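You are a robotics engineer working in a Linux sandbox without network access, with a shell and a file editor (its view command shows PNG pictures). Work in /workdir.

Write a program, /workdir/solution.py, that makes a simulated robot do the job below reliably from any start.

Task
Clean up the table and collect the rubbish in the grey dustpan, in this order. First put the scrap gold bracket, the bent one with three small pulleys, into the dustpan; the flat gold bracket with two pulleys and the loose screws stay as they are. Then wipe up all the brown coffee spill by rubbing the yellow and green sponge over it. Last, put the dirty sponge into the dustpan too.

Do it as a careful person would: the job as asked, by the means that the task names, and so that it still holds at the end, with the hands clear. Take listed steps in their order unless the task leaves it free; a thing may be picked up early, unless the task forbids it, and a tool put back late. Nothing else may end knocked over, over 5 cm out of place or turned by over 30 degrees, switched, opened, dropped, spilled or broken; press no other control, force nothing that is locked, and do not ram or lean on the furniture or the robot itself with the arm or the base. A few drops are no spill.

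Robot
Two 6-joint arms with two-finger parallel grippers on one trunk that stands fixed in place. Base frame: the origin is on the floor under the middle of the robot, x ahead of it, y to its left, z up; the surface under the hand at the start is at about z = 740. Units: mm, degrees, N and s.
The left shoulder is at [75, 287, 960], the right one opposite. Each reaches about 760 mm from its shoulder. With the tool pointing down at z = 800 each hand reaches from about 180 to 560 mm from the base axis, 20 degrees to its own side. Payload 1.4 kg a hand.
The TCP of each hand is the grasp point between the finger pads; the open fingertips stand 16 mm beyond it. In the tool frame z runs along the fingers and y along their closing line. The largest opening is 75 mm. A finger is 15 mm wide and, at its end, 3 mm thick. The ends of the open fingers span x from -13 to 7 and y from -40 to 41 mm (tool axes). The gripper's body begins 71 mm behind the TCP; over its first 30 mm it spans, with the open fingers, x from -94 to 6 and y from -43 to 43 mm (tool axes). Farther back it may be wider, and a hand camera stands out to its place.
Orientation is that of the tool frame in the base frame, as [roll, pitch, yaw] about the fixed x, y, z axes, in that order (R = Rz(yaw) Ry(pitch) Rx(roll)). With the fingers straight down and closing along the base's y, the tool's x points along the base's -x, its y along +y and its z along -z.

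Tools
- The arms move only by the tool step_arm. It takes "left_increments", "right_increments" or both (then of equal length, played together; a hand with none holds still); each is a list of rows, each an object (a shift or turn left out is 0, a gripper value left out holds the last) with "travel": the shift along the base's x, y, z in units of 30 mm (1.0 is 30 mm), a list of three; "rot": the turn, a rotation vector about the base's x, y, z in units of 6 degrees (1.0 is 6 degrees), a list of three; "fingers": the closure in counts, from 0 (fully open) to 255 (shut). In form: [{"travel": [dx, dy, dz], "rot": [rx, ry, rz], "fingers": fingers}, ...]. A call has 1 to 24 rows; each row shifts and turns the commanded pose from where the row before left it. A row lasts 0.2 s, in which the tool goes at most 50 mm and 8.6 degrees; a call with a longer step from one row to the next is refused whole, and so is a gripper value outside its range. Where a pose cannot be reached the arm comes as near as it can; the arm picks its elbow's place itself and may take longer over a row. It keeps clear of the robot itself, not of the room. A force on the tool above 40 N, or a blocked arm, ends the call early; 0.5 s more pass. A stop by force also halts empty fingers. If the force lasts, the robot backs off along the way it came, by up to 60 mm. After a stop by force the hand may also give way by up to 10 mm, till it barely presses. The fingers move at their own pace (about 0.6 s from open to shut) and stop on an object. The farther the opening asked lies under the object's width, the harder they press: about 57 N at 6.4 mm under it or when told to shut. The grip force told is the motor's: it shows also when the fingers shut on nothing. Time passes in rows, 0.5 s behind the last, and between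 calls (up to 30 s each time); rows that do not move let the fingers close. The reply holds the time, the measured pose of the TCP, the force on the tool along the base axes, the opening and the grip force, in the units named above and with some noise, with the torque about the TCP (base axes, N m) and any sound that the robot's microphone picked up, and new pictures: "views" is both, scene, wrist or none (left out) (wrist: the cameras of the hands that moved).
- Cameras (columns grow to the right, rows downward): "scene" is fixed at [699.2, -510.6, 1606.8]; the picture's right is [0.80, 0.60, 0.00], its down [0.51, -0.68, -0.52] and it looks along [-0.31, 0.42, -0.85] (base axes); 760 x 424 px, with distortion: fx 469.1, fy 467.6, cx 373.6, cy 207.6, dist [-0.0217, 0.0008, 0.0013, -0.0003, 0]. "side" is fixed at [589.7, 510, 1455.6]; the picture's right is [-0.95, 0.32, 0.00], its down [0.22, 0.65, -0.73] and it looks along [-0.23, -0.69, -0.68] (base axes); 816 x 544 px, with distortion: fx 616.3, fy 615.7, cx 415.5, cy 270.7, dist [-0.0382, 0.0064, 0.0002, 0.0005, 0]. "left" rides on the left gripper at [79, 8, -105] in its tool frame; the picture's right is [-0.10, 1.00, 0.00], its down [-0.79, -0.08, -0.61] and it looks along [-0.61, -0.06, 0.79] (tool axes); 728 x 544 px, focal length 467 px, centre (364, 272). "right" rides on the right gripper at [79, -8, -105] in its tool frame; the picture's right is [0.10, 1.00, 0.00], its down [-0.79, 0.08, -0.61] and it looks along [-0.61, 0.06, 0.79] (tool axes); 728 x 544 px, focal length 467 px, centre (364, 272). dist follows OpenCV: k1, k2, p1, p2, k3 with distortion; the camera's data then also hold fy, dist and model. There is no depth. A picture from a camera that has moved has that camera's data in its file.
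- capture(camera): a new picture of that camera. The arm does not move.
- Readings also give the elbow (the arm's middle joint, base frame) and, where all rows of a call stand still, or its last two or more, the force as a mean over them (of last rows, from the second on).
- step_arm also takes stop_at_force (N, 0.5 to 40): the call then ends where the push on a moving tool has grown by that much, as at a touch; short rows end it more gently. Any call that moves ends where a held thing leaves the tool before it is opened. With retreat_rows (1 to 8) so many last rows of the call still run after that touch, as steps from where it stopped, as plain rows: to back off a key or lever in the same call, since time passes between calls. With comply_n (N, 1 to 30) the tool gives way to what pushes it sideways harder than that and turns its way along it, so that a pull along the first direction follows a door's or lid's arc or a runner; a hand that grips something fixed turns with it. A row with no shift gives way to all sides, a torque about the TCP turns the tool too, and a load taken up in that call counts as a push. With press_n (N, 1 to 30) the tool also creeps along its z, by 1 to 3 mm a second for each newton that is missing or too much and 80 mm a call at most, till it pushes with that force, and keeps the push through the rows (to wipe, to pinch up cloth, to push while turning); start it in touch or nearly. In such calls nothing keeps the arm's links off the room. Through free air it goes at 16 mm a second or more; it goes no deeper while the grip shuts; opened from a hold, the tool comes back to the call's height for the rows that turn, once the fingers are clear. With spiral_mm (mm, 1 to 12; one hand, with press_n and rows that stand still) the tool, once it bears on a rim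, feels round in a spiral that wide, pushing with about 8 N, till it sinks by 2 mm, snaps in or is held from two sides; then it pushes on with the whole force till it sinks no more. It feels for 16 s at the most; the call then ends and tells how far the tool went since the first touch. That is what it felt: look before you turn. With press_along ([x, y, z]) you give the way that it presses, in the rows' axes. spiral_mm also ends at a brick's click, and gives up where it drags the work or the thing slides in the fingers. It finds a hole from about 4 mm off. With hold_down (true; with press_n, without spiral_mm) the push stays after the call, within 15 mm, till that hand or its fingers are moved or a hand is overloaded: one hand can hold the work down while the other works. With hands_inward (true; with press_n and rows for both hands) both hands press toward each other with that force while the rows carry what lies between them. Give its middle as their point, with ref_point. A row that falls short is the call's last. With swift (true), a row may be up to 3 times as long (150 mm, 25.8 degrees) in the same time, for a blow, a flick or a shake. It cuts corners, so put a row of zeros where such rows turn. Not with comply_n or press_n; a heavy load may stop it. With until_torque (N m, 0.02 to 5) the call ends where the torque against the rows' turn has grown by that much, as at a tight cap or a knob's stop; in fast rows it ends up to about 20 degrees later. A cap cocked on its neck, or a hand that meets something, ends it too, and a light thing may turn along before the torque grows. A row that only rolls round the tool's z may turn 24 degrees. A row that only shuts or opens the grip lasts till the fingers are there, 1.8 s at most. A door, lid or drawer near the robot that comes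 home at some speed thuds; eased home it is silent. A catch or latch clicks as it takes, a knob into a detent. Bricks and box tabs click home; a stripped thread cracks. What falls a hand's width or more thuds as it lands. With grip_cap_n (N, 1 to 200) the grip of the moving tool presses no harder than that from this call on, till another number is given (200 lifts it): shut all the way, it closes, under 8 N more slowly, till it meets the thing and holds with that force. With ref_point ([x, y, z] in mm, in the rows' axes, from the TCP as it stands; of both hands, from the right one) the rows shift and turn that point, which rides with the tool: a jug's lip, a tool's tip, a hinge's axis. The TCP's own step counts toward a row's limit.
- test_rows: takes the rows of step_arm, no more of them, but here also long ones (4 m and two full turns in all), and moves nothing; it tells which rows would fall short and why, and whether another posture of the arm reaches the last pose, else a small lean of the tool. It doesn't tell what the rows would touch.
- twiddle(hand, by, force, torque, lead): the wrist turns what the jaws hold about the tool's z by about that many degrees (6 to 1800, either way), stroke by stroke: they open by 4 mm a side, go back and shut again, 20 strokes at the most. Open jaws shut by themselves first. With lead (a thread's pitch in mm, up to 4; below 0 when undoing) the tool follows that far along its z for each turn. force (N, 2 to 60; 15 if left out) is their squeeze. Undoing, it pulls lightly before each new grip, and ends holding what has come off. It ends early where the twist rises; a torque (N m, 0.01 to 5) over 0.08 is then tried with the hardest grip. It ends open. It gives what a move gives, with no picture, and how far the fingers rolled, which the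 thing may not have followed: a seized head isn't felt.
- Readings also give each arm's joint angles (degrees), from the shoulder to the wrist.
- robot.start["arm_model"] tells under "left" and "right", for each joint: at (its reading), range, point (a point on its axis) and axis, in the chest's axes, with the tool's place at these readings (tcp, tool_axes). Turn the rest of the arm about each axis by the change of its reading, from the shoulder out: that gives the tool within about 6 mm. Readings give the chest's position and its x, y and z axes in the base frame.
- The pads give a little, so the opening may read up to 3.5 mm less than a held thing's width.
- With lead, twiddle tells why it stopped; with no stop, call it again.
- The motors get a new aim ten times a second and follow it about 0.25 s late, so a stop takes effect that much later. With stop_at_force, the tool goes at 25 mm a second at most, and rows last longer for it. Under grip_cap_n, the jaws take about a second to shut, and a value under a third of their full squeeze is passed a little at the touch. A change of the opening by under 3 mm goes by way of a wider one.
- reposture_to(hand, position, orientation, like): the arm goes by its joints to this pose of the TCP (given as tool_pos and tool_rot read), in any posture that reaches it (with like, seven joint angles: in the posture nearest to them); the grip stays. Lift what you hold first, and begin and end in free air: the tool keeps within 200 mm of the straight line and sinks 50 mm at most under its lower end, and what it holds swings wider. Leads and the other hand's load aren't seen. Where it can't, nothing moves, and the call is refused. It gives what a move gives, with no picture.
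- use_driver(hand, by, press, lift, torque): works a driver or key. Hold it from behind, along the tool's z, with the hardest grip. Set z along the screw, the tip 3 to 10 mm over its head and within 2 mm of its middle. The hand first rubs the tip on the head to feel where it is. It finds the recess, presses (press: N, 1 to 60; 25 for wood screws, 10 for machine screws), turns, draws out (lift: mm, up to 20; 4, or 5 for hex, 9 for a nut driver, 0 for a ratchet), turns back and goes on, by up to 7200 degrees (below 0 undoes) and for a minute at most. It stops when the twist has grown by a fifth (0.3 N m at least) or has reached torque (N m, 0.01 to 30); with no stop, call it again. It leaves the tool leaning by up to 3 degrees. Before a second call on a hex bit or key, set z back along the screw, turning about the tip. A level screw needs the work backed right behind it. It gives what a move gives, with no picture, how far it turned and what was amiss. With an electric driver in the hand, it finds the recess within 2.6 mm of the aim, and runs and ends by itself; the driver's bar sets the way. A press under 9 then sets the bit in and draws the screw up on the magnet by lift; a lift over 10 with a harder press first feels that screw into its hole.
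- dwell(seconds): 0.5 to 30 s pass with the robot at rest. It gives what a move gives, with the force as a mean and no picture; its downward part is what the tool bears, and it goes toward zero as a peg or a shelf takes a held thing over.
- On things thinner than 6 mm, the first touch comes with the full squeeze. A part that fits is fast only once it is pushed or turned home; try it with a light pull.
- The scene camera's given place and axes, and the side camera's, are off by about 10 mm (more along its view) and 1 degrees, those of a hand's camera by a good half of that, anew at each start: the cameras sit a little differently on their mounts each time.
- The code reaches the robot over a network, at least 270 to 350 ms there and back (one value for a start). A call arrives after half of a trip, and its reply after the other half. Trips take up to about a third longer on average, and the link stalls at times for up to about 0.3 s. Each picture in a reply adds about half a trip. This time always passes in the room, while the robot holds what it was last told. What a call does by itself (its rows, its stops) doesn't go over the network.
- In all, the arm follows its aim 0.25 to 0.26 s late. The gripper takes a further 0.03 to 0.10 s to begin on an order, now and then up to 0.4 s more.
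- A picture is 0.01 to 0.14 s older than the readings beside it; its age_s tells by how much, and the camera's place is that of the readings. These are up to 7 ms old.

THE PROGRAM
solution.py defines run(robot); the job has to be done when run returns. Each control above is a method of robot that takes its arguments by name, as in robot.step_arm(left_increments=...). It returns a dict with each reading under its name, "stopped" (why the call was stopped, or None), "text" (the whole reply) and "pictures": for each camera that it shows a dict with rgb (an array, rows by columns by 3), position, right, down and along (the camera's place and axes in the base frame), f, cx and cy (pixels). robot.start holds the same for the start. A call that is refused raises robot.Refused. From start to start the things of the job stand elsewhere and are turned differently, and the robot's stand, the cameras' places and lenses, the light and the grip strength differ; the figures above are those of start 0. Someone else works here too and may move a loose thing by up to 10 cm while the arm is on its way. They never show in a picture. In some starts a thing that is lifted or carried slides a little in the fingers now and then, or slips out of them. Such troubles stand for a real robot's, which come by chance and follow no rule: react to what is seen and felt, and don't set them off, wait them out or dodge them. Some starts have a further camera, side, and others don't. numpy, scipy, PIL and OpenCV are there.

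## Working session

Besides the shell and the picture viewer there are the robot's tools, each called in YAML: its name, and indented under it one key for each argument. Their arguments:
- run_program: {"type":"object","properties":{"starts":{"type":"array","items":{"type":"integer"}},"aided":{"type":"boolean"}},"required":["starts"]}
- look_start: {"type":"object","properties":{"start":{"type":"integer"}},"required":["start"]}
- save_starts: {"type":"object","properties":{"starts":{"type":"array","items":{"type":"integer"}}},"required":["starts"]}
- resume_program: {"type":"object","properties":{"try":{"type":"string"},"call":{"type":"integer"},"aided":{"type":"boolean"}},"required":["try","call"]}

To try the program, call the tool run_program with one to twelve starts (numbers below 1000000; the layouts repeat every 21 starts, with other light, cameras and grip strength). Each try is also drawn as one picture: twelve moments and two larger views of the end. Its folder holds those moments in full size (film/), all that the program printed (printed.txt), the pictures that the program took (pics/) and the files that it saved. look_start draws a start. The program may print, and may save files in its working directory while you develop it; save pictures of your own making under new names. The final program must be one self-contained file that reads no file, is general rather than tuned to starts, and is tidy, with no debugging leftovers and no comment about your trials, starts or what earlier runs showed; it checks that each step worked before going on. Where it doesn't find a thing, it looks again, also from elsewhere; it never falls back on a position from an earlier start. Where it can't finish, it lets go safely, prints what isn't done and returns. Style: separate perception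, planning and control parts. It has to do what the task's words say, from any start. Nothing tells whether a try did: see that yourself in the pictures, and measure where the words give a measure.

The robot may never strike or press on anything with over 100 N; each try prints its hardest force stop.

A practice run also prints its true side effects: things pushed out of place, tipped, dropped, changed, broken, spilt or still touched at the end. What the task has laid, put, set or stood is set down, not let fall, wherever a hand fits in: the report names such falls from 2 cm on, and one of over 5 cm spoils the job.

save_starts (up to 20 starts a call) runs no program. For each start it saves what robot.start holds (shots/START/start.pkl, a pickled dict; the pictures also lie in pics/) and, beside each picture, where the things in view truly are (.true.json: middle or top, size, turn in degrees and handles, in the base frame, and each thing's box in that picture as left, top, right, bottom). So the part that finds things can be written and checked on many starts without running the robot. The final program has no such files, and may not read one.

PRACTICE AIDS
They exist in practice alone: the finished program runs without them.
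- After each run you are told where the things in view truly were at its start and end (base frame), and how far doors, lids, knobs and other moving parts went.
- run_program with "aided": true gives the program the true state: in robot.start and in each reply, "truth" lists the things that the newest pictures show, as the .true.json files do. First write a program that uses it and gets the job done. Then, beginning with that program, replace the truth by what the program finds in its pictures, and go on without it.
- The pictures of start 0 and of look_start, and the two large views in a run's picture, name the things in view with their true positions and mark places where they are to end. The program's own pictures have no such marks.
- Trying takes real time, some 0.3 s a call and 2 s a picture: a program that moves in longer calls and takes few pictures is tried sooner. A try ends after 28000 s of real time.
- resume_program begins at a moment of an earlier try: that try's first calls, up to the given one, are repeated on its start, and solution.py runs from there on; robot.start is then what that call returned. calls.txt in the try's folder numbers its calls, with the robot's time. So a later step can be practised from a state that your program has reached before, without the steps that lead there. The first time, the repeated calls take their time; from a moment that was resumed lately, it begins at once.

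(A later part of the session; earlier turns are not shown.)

View /workdir/runs/069_start132/film.png

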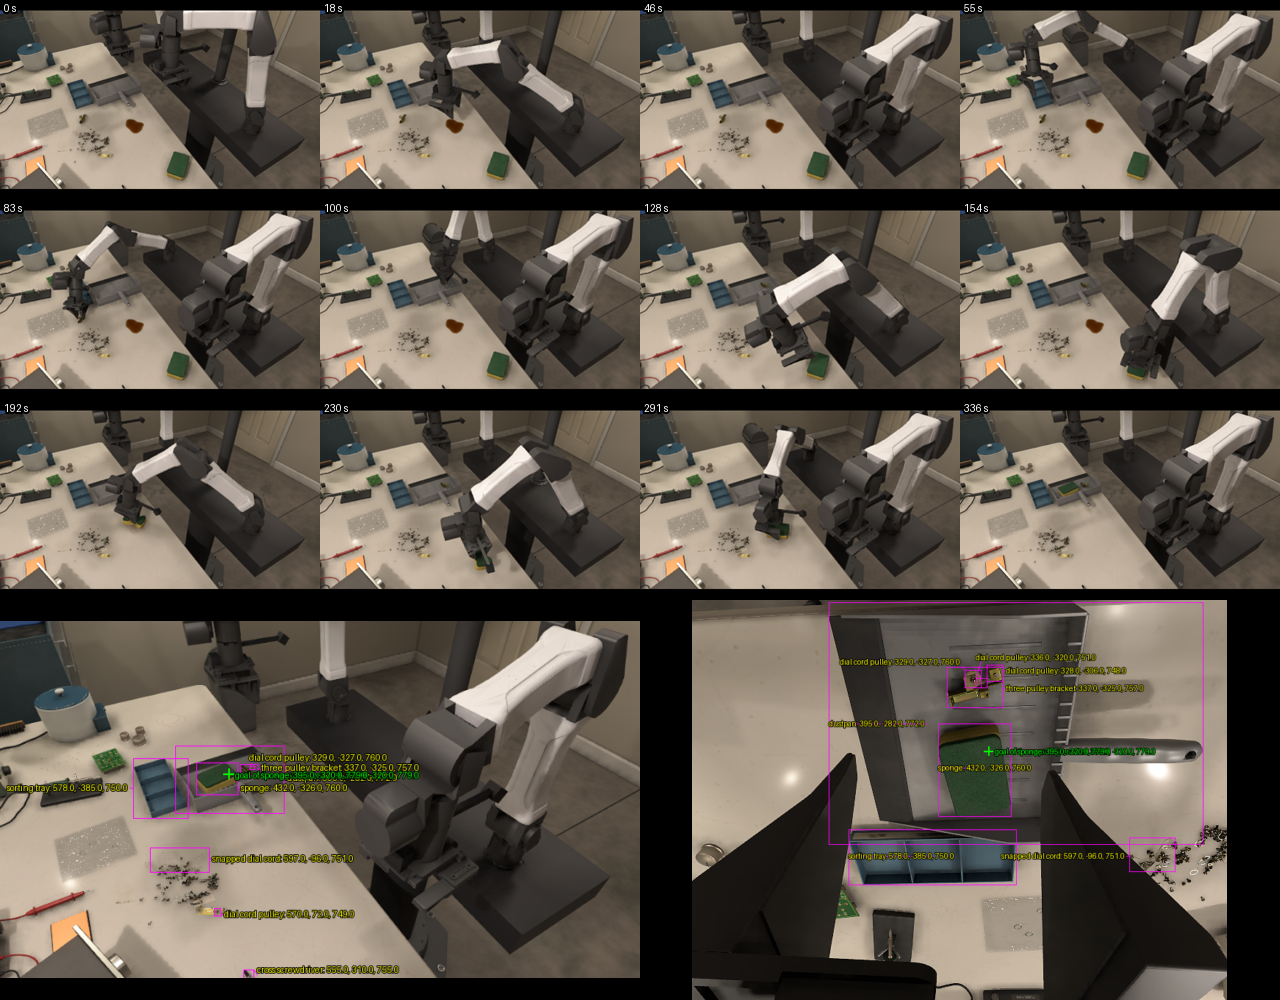

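```bash
cd /workdir; python -c "
import cv2,glob
for f in sorted(glob.glob('runs/069_start13[23]/film.png'))+sorted(glob.glob('runs/069_start132/film/11*')): print(f,cv2.imread(f).shape)"; for d in runs/069_start*; do echo $d; cat $d/printed.txt; done
```

```text
runs/069_start132/film.png (1000, 1280, 3)
runs/069_start133/film.png (1000, 1280, 3)
runs/069_start132/film/11_336s.png (400, 640, 3)
runs/069_start132
Done: the bracket and the sponge lie in the dustpan and the coffee is wiped up.
runs/069_start133
Done: the bracket and the sponge lie in the dustpan and the coffee is wiped up.
runs/069_start134
Done: the bracket and the sponge lie in the dustpan and the coffee is wiped up.
runs/069_start135
Done: the bracket and the sponge lie in the dustpan and the coffee is wiped up.
runs/069_start136
Done: the bracket and the sponge lie in the dustpan and the coffee is wiped up.
runs/069_start137
Done: the bracket and the sponge lie in the dustpan and the coffee is wiped up.
runs/069_start138
Done: the bracket and the sponge lie in the dustpan and the coffee is wiped up.
runs/069_start139
Done: the bracket and the sponge lie in the dustpan and the coffee is wiped up.
runs/069_start140
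Done: the bracket and the sponge lie in the dustpan and the coffee is wiped up.
runs/069_start141
Done: the bracket and the sponge lie in the dustpan and the coffee is wiped up.
runs/069_start142
Done: the bracket and the sponge lie in the dustpan and the coffee is wiped up.
runs/069_start143
Done: the bracket and the sponge lie in the dustpan and the coffee is wiped up.
```

```bash
cd /workdir; cat > dev/ends.py <<'E'
import sys,glob,cv2,numpy as np
run=sys.argv[1]
ds=sorted(glob.glob(f'/workdir/runs/{run}_start*'))
for k in range(0,len(ds),4):
    rows=[]
    for d in ds[k:k+4]:
        fs=sorted(glob.glob(d+'/film/*.png'))
        a,b=cv2.imread(fs[0]),cv2.imread(fs[-1])
        c=cv2.imread(d+'/film.png')[600:1000,640:1280]
        r=np.hstack([cv2.resize(x,(640,400)) for x in (a,b,c)])
        cv2.putText(r,d.split('_start')[1],(60,18),0,0.7,(0,255,255),2)
        rows.append(r)
    cv2.imwrite(f'/workdir/dev/pics/ends{k//4}.png',np.vstack(rows))
E
python dev/ends.py 069
```

```text
(no output)
```

View /workdir/dev/pics/ends0.png

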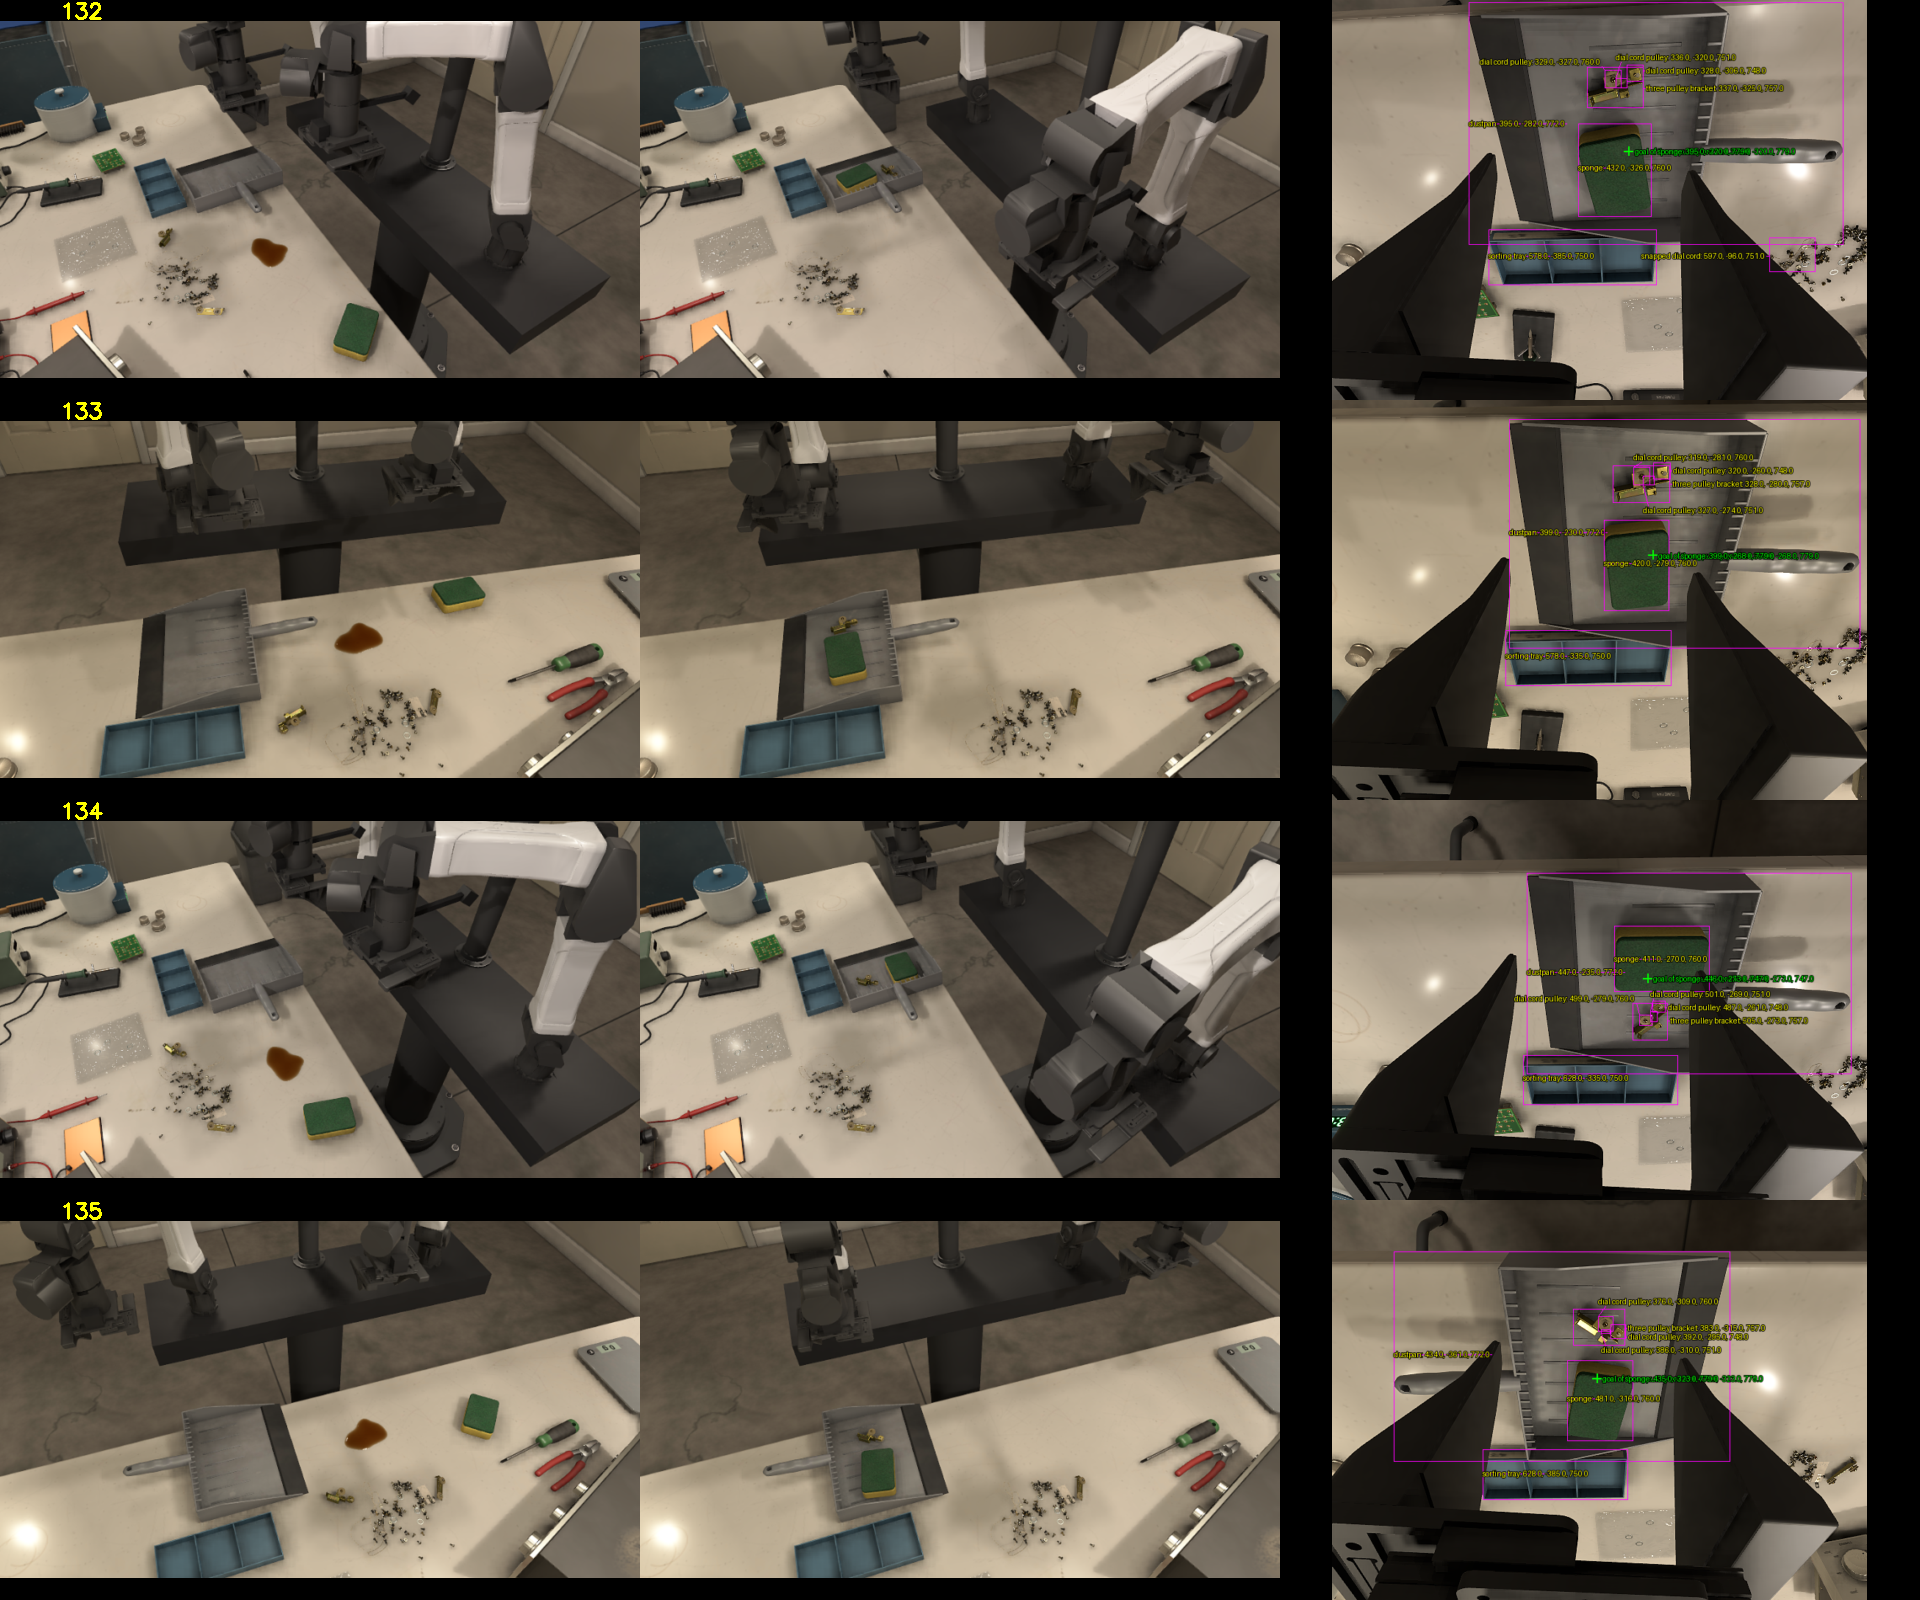

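View /workdir/dev/pics/ends1.png

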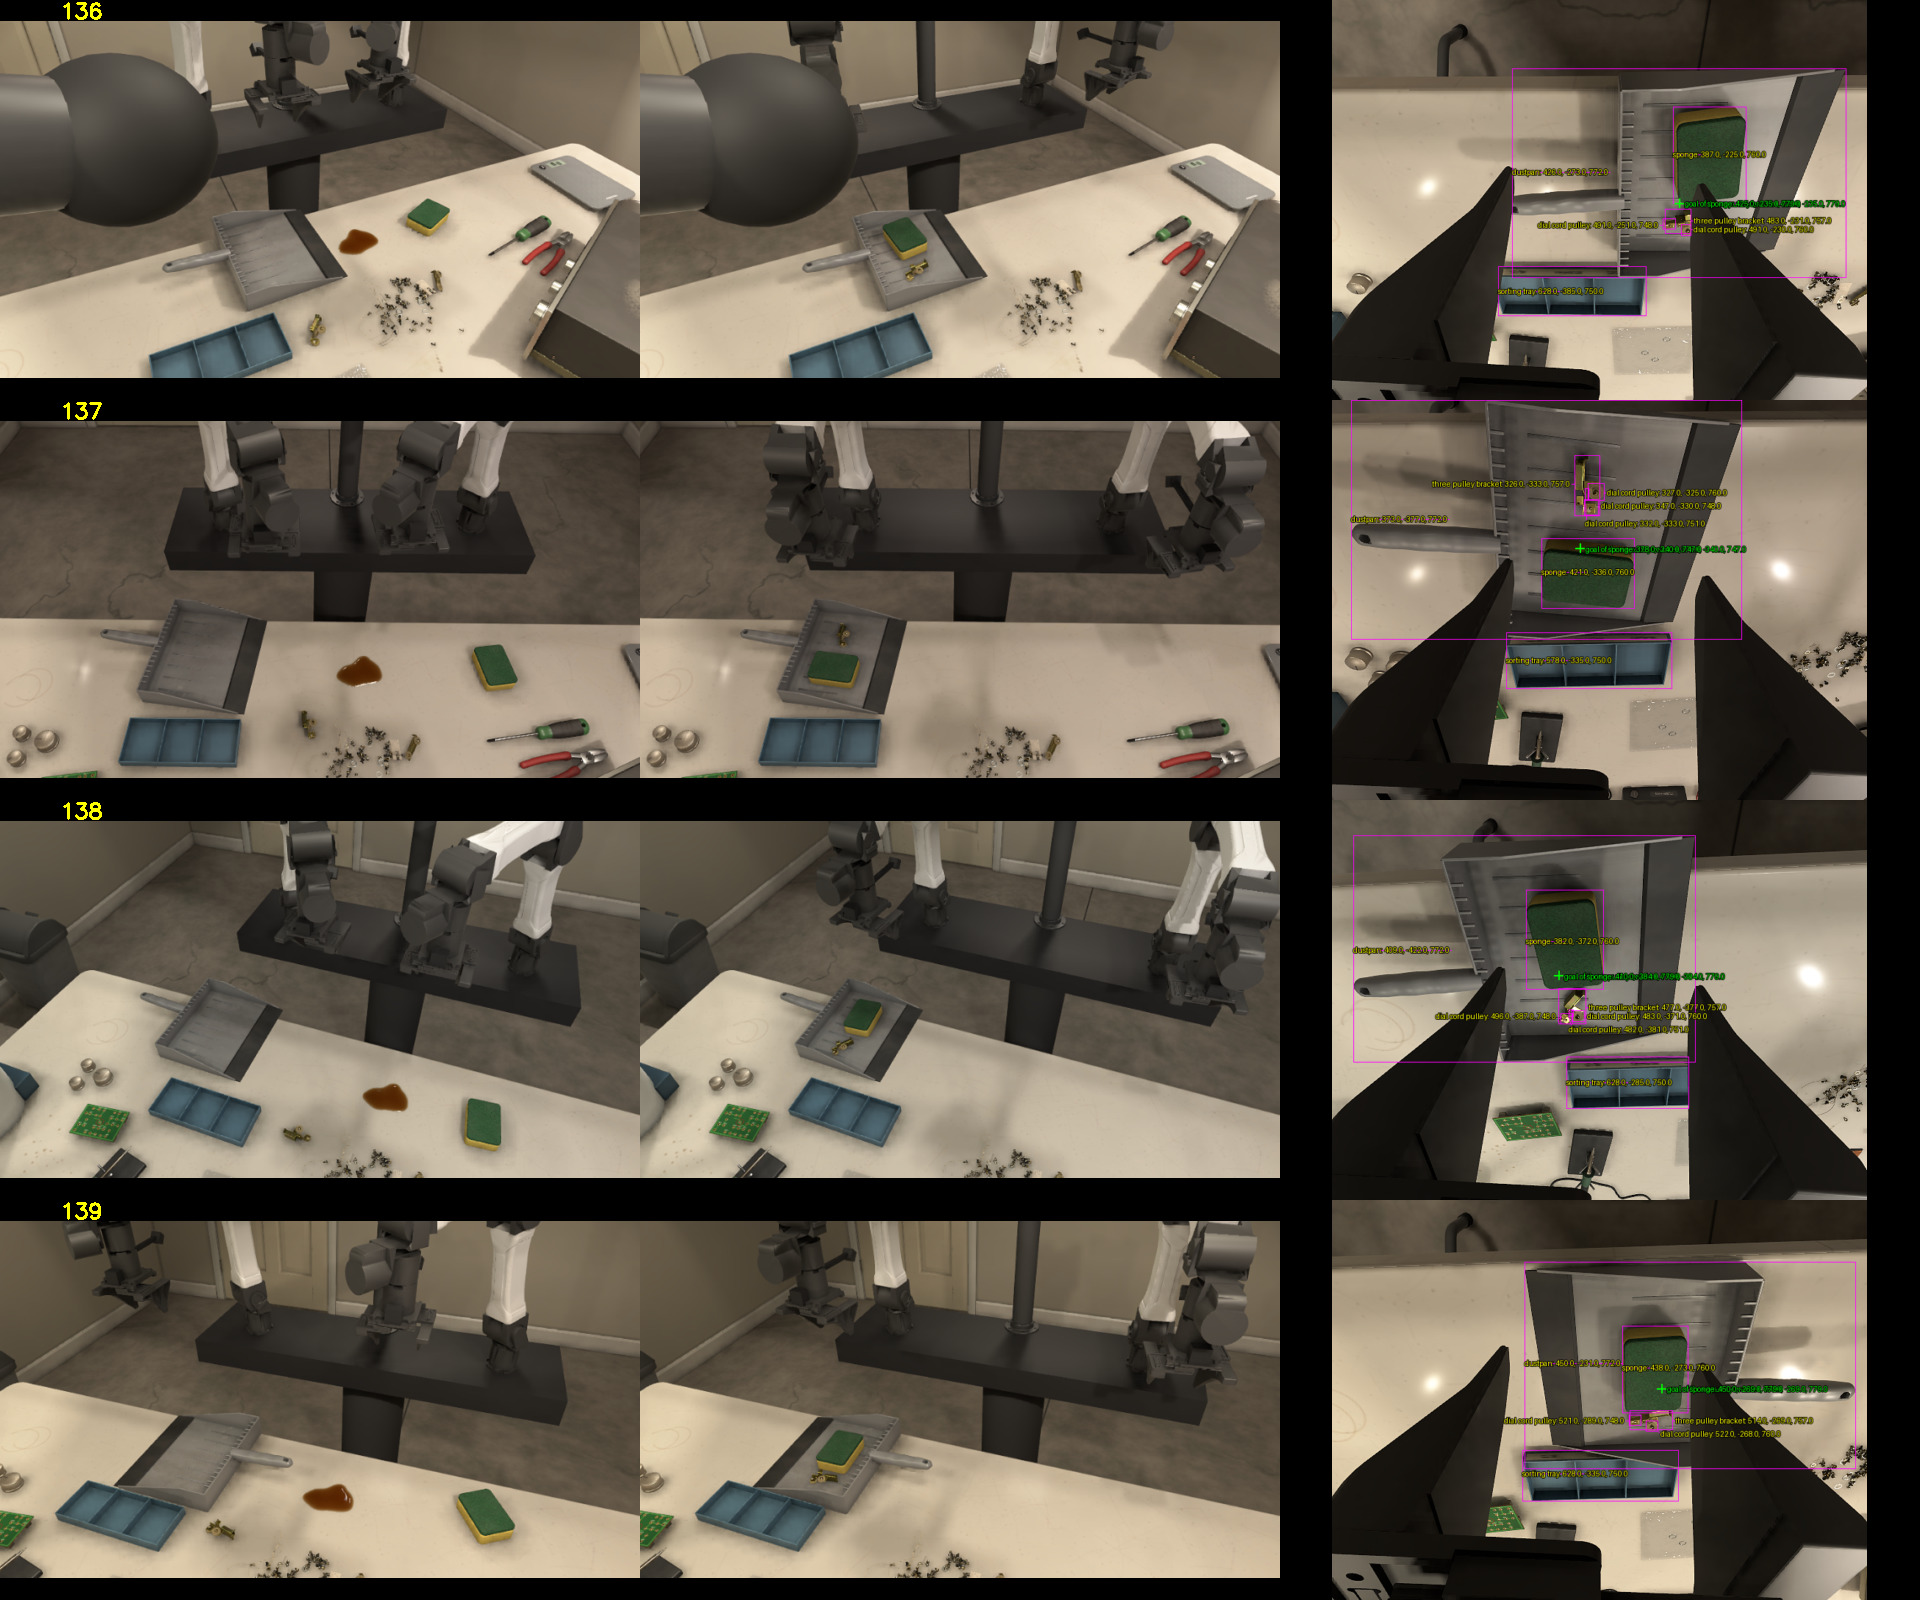

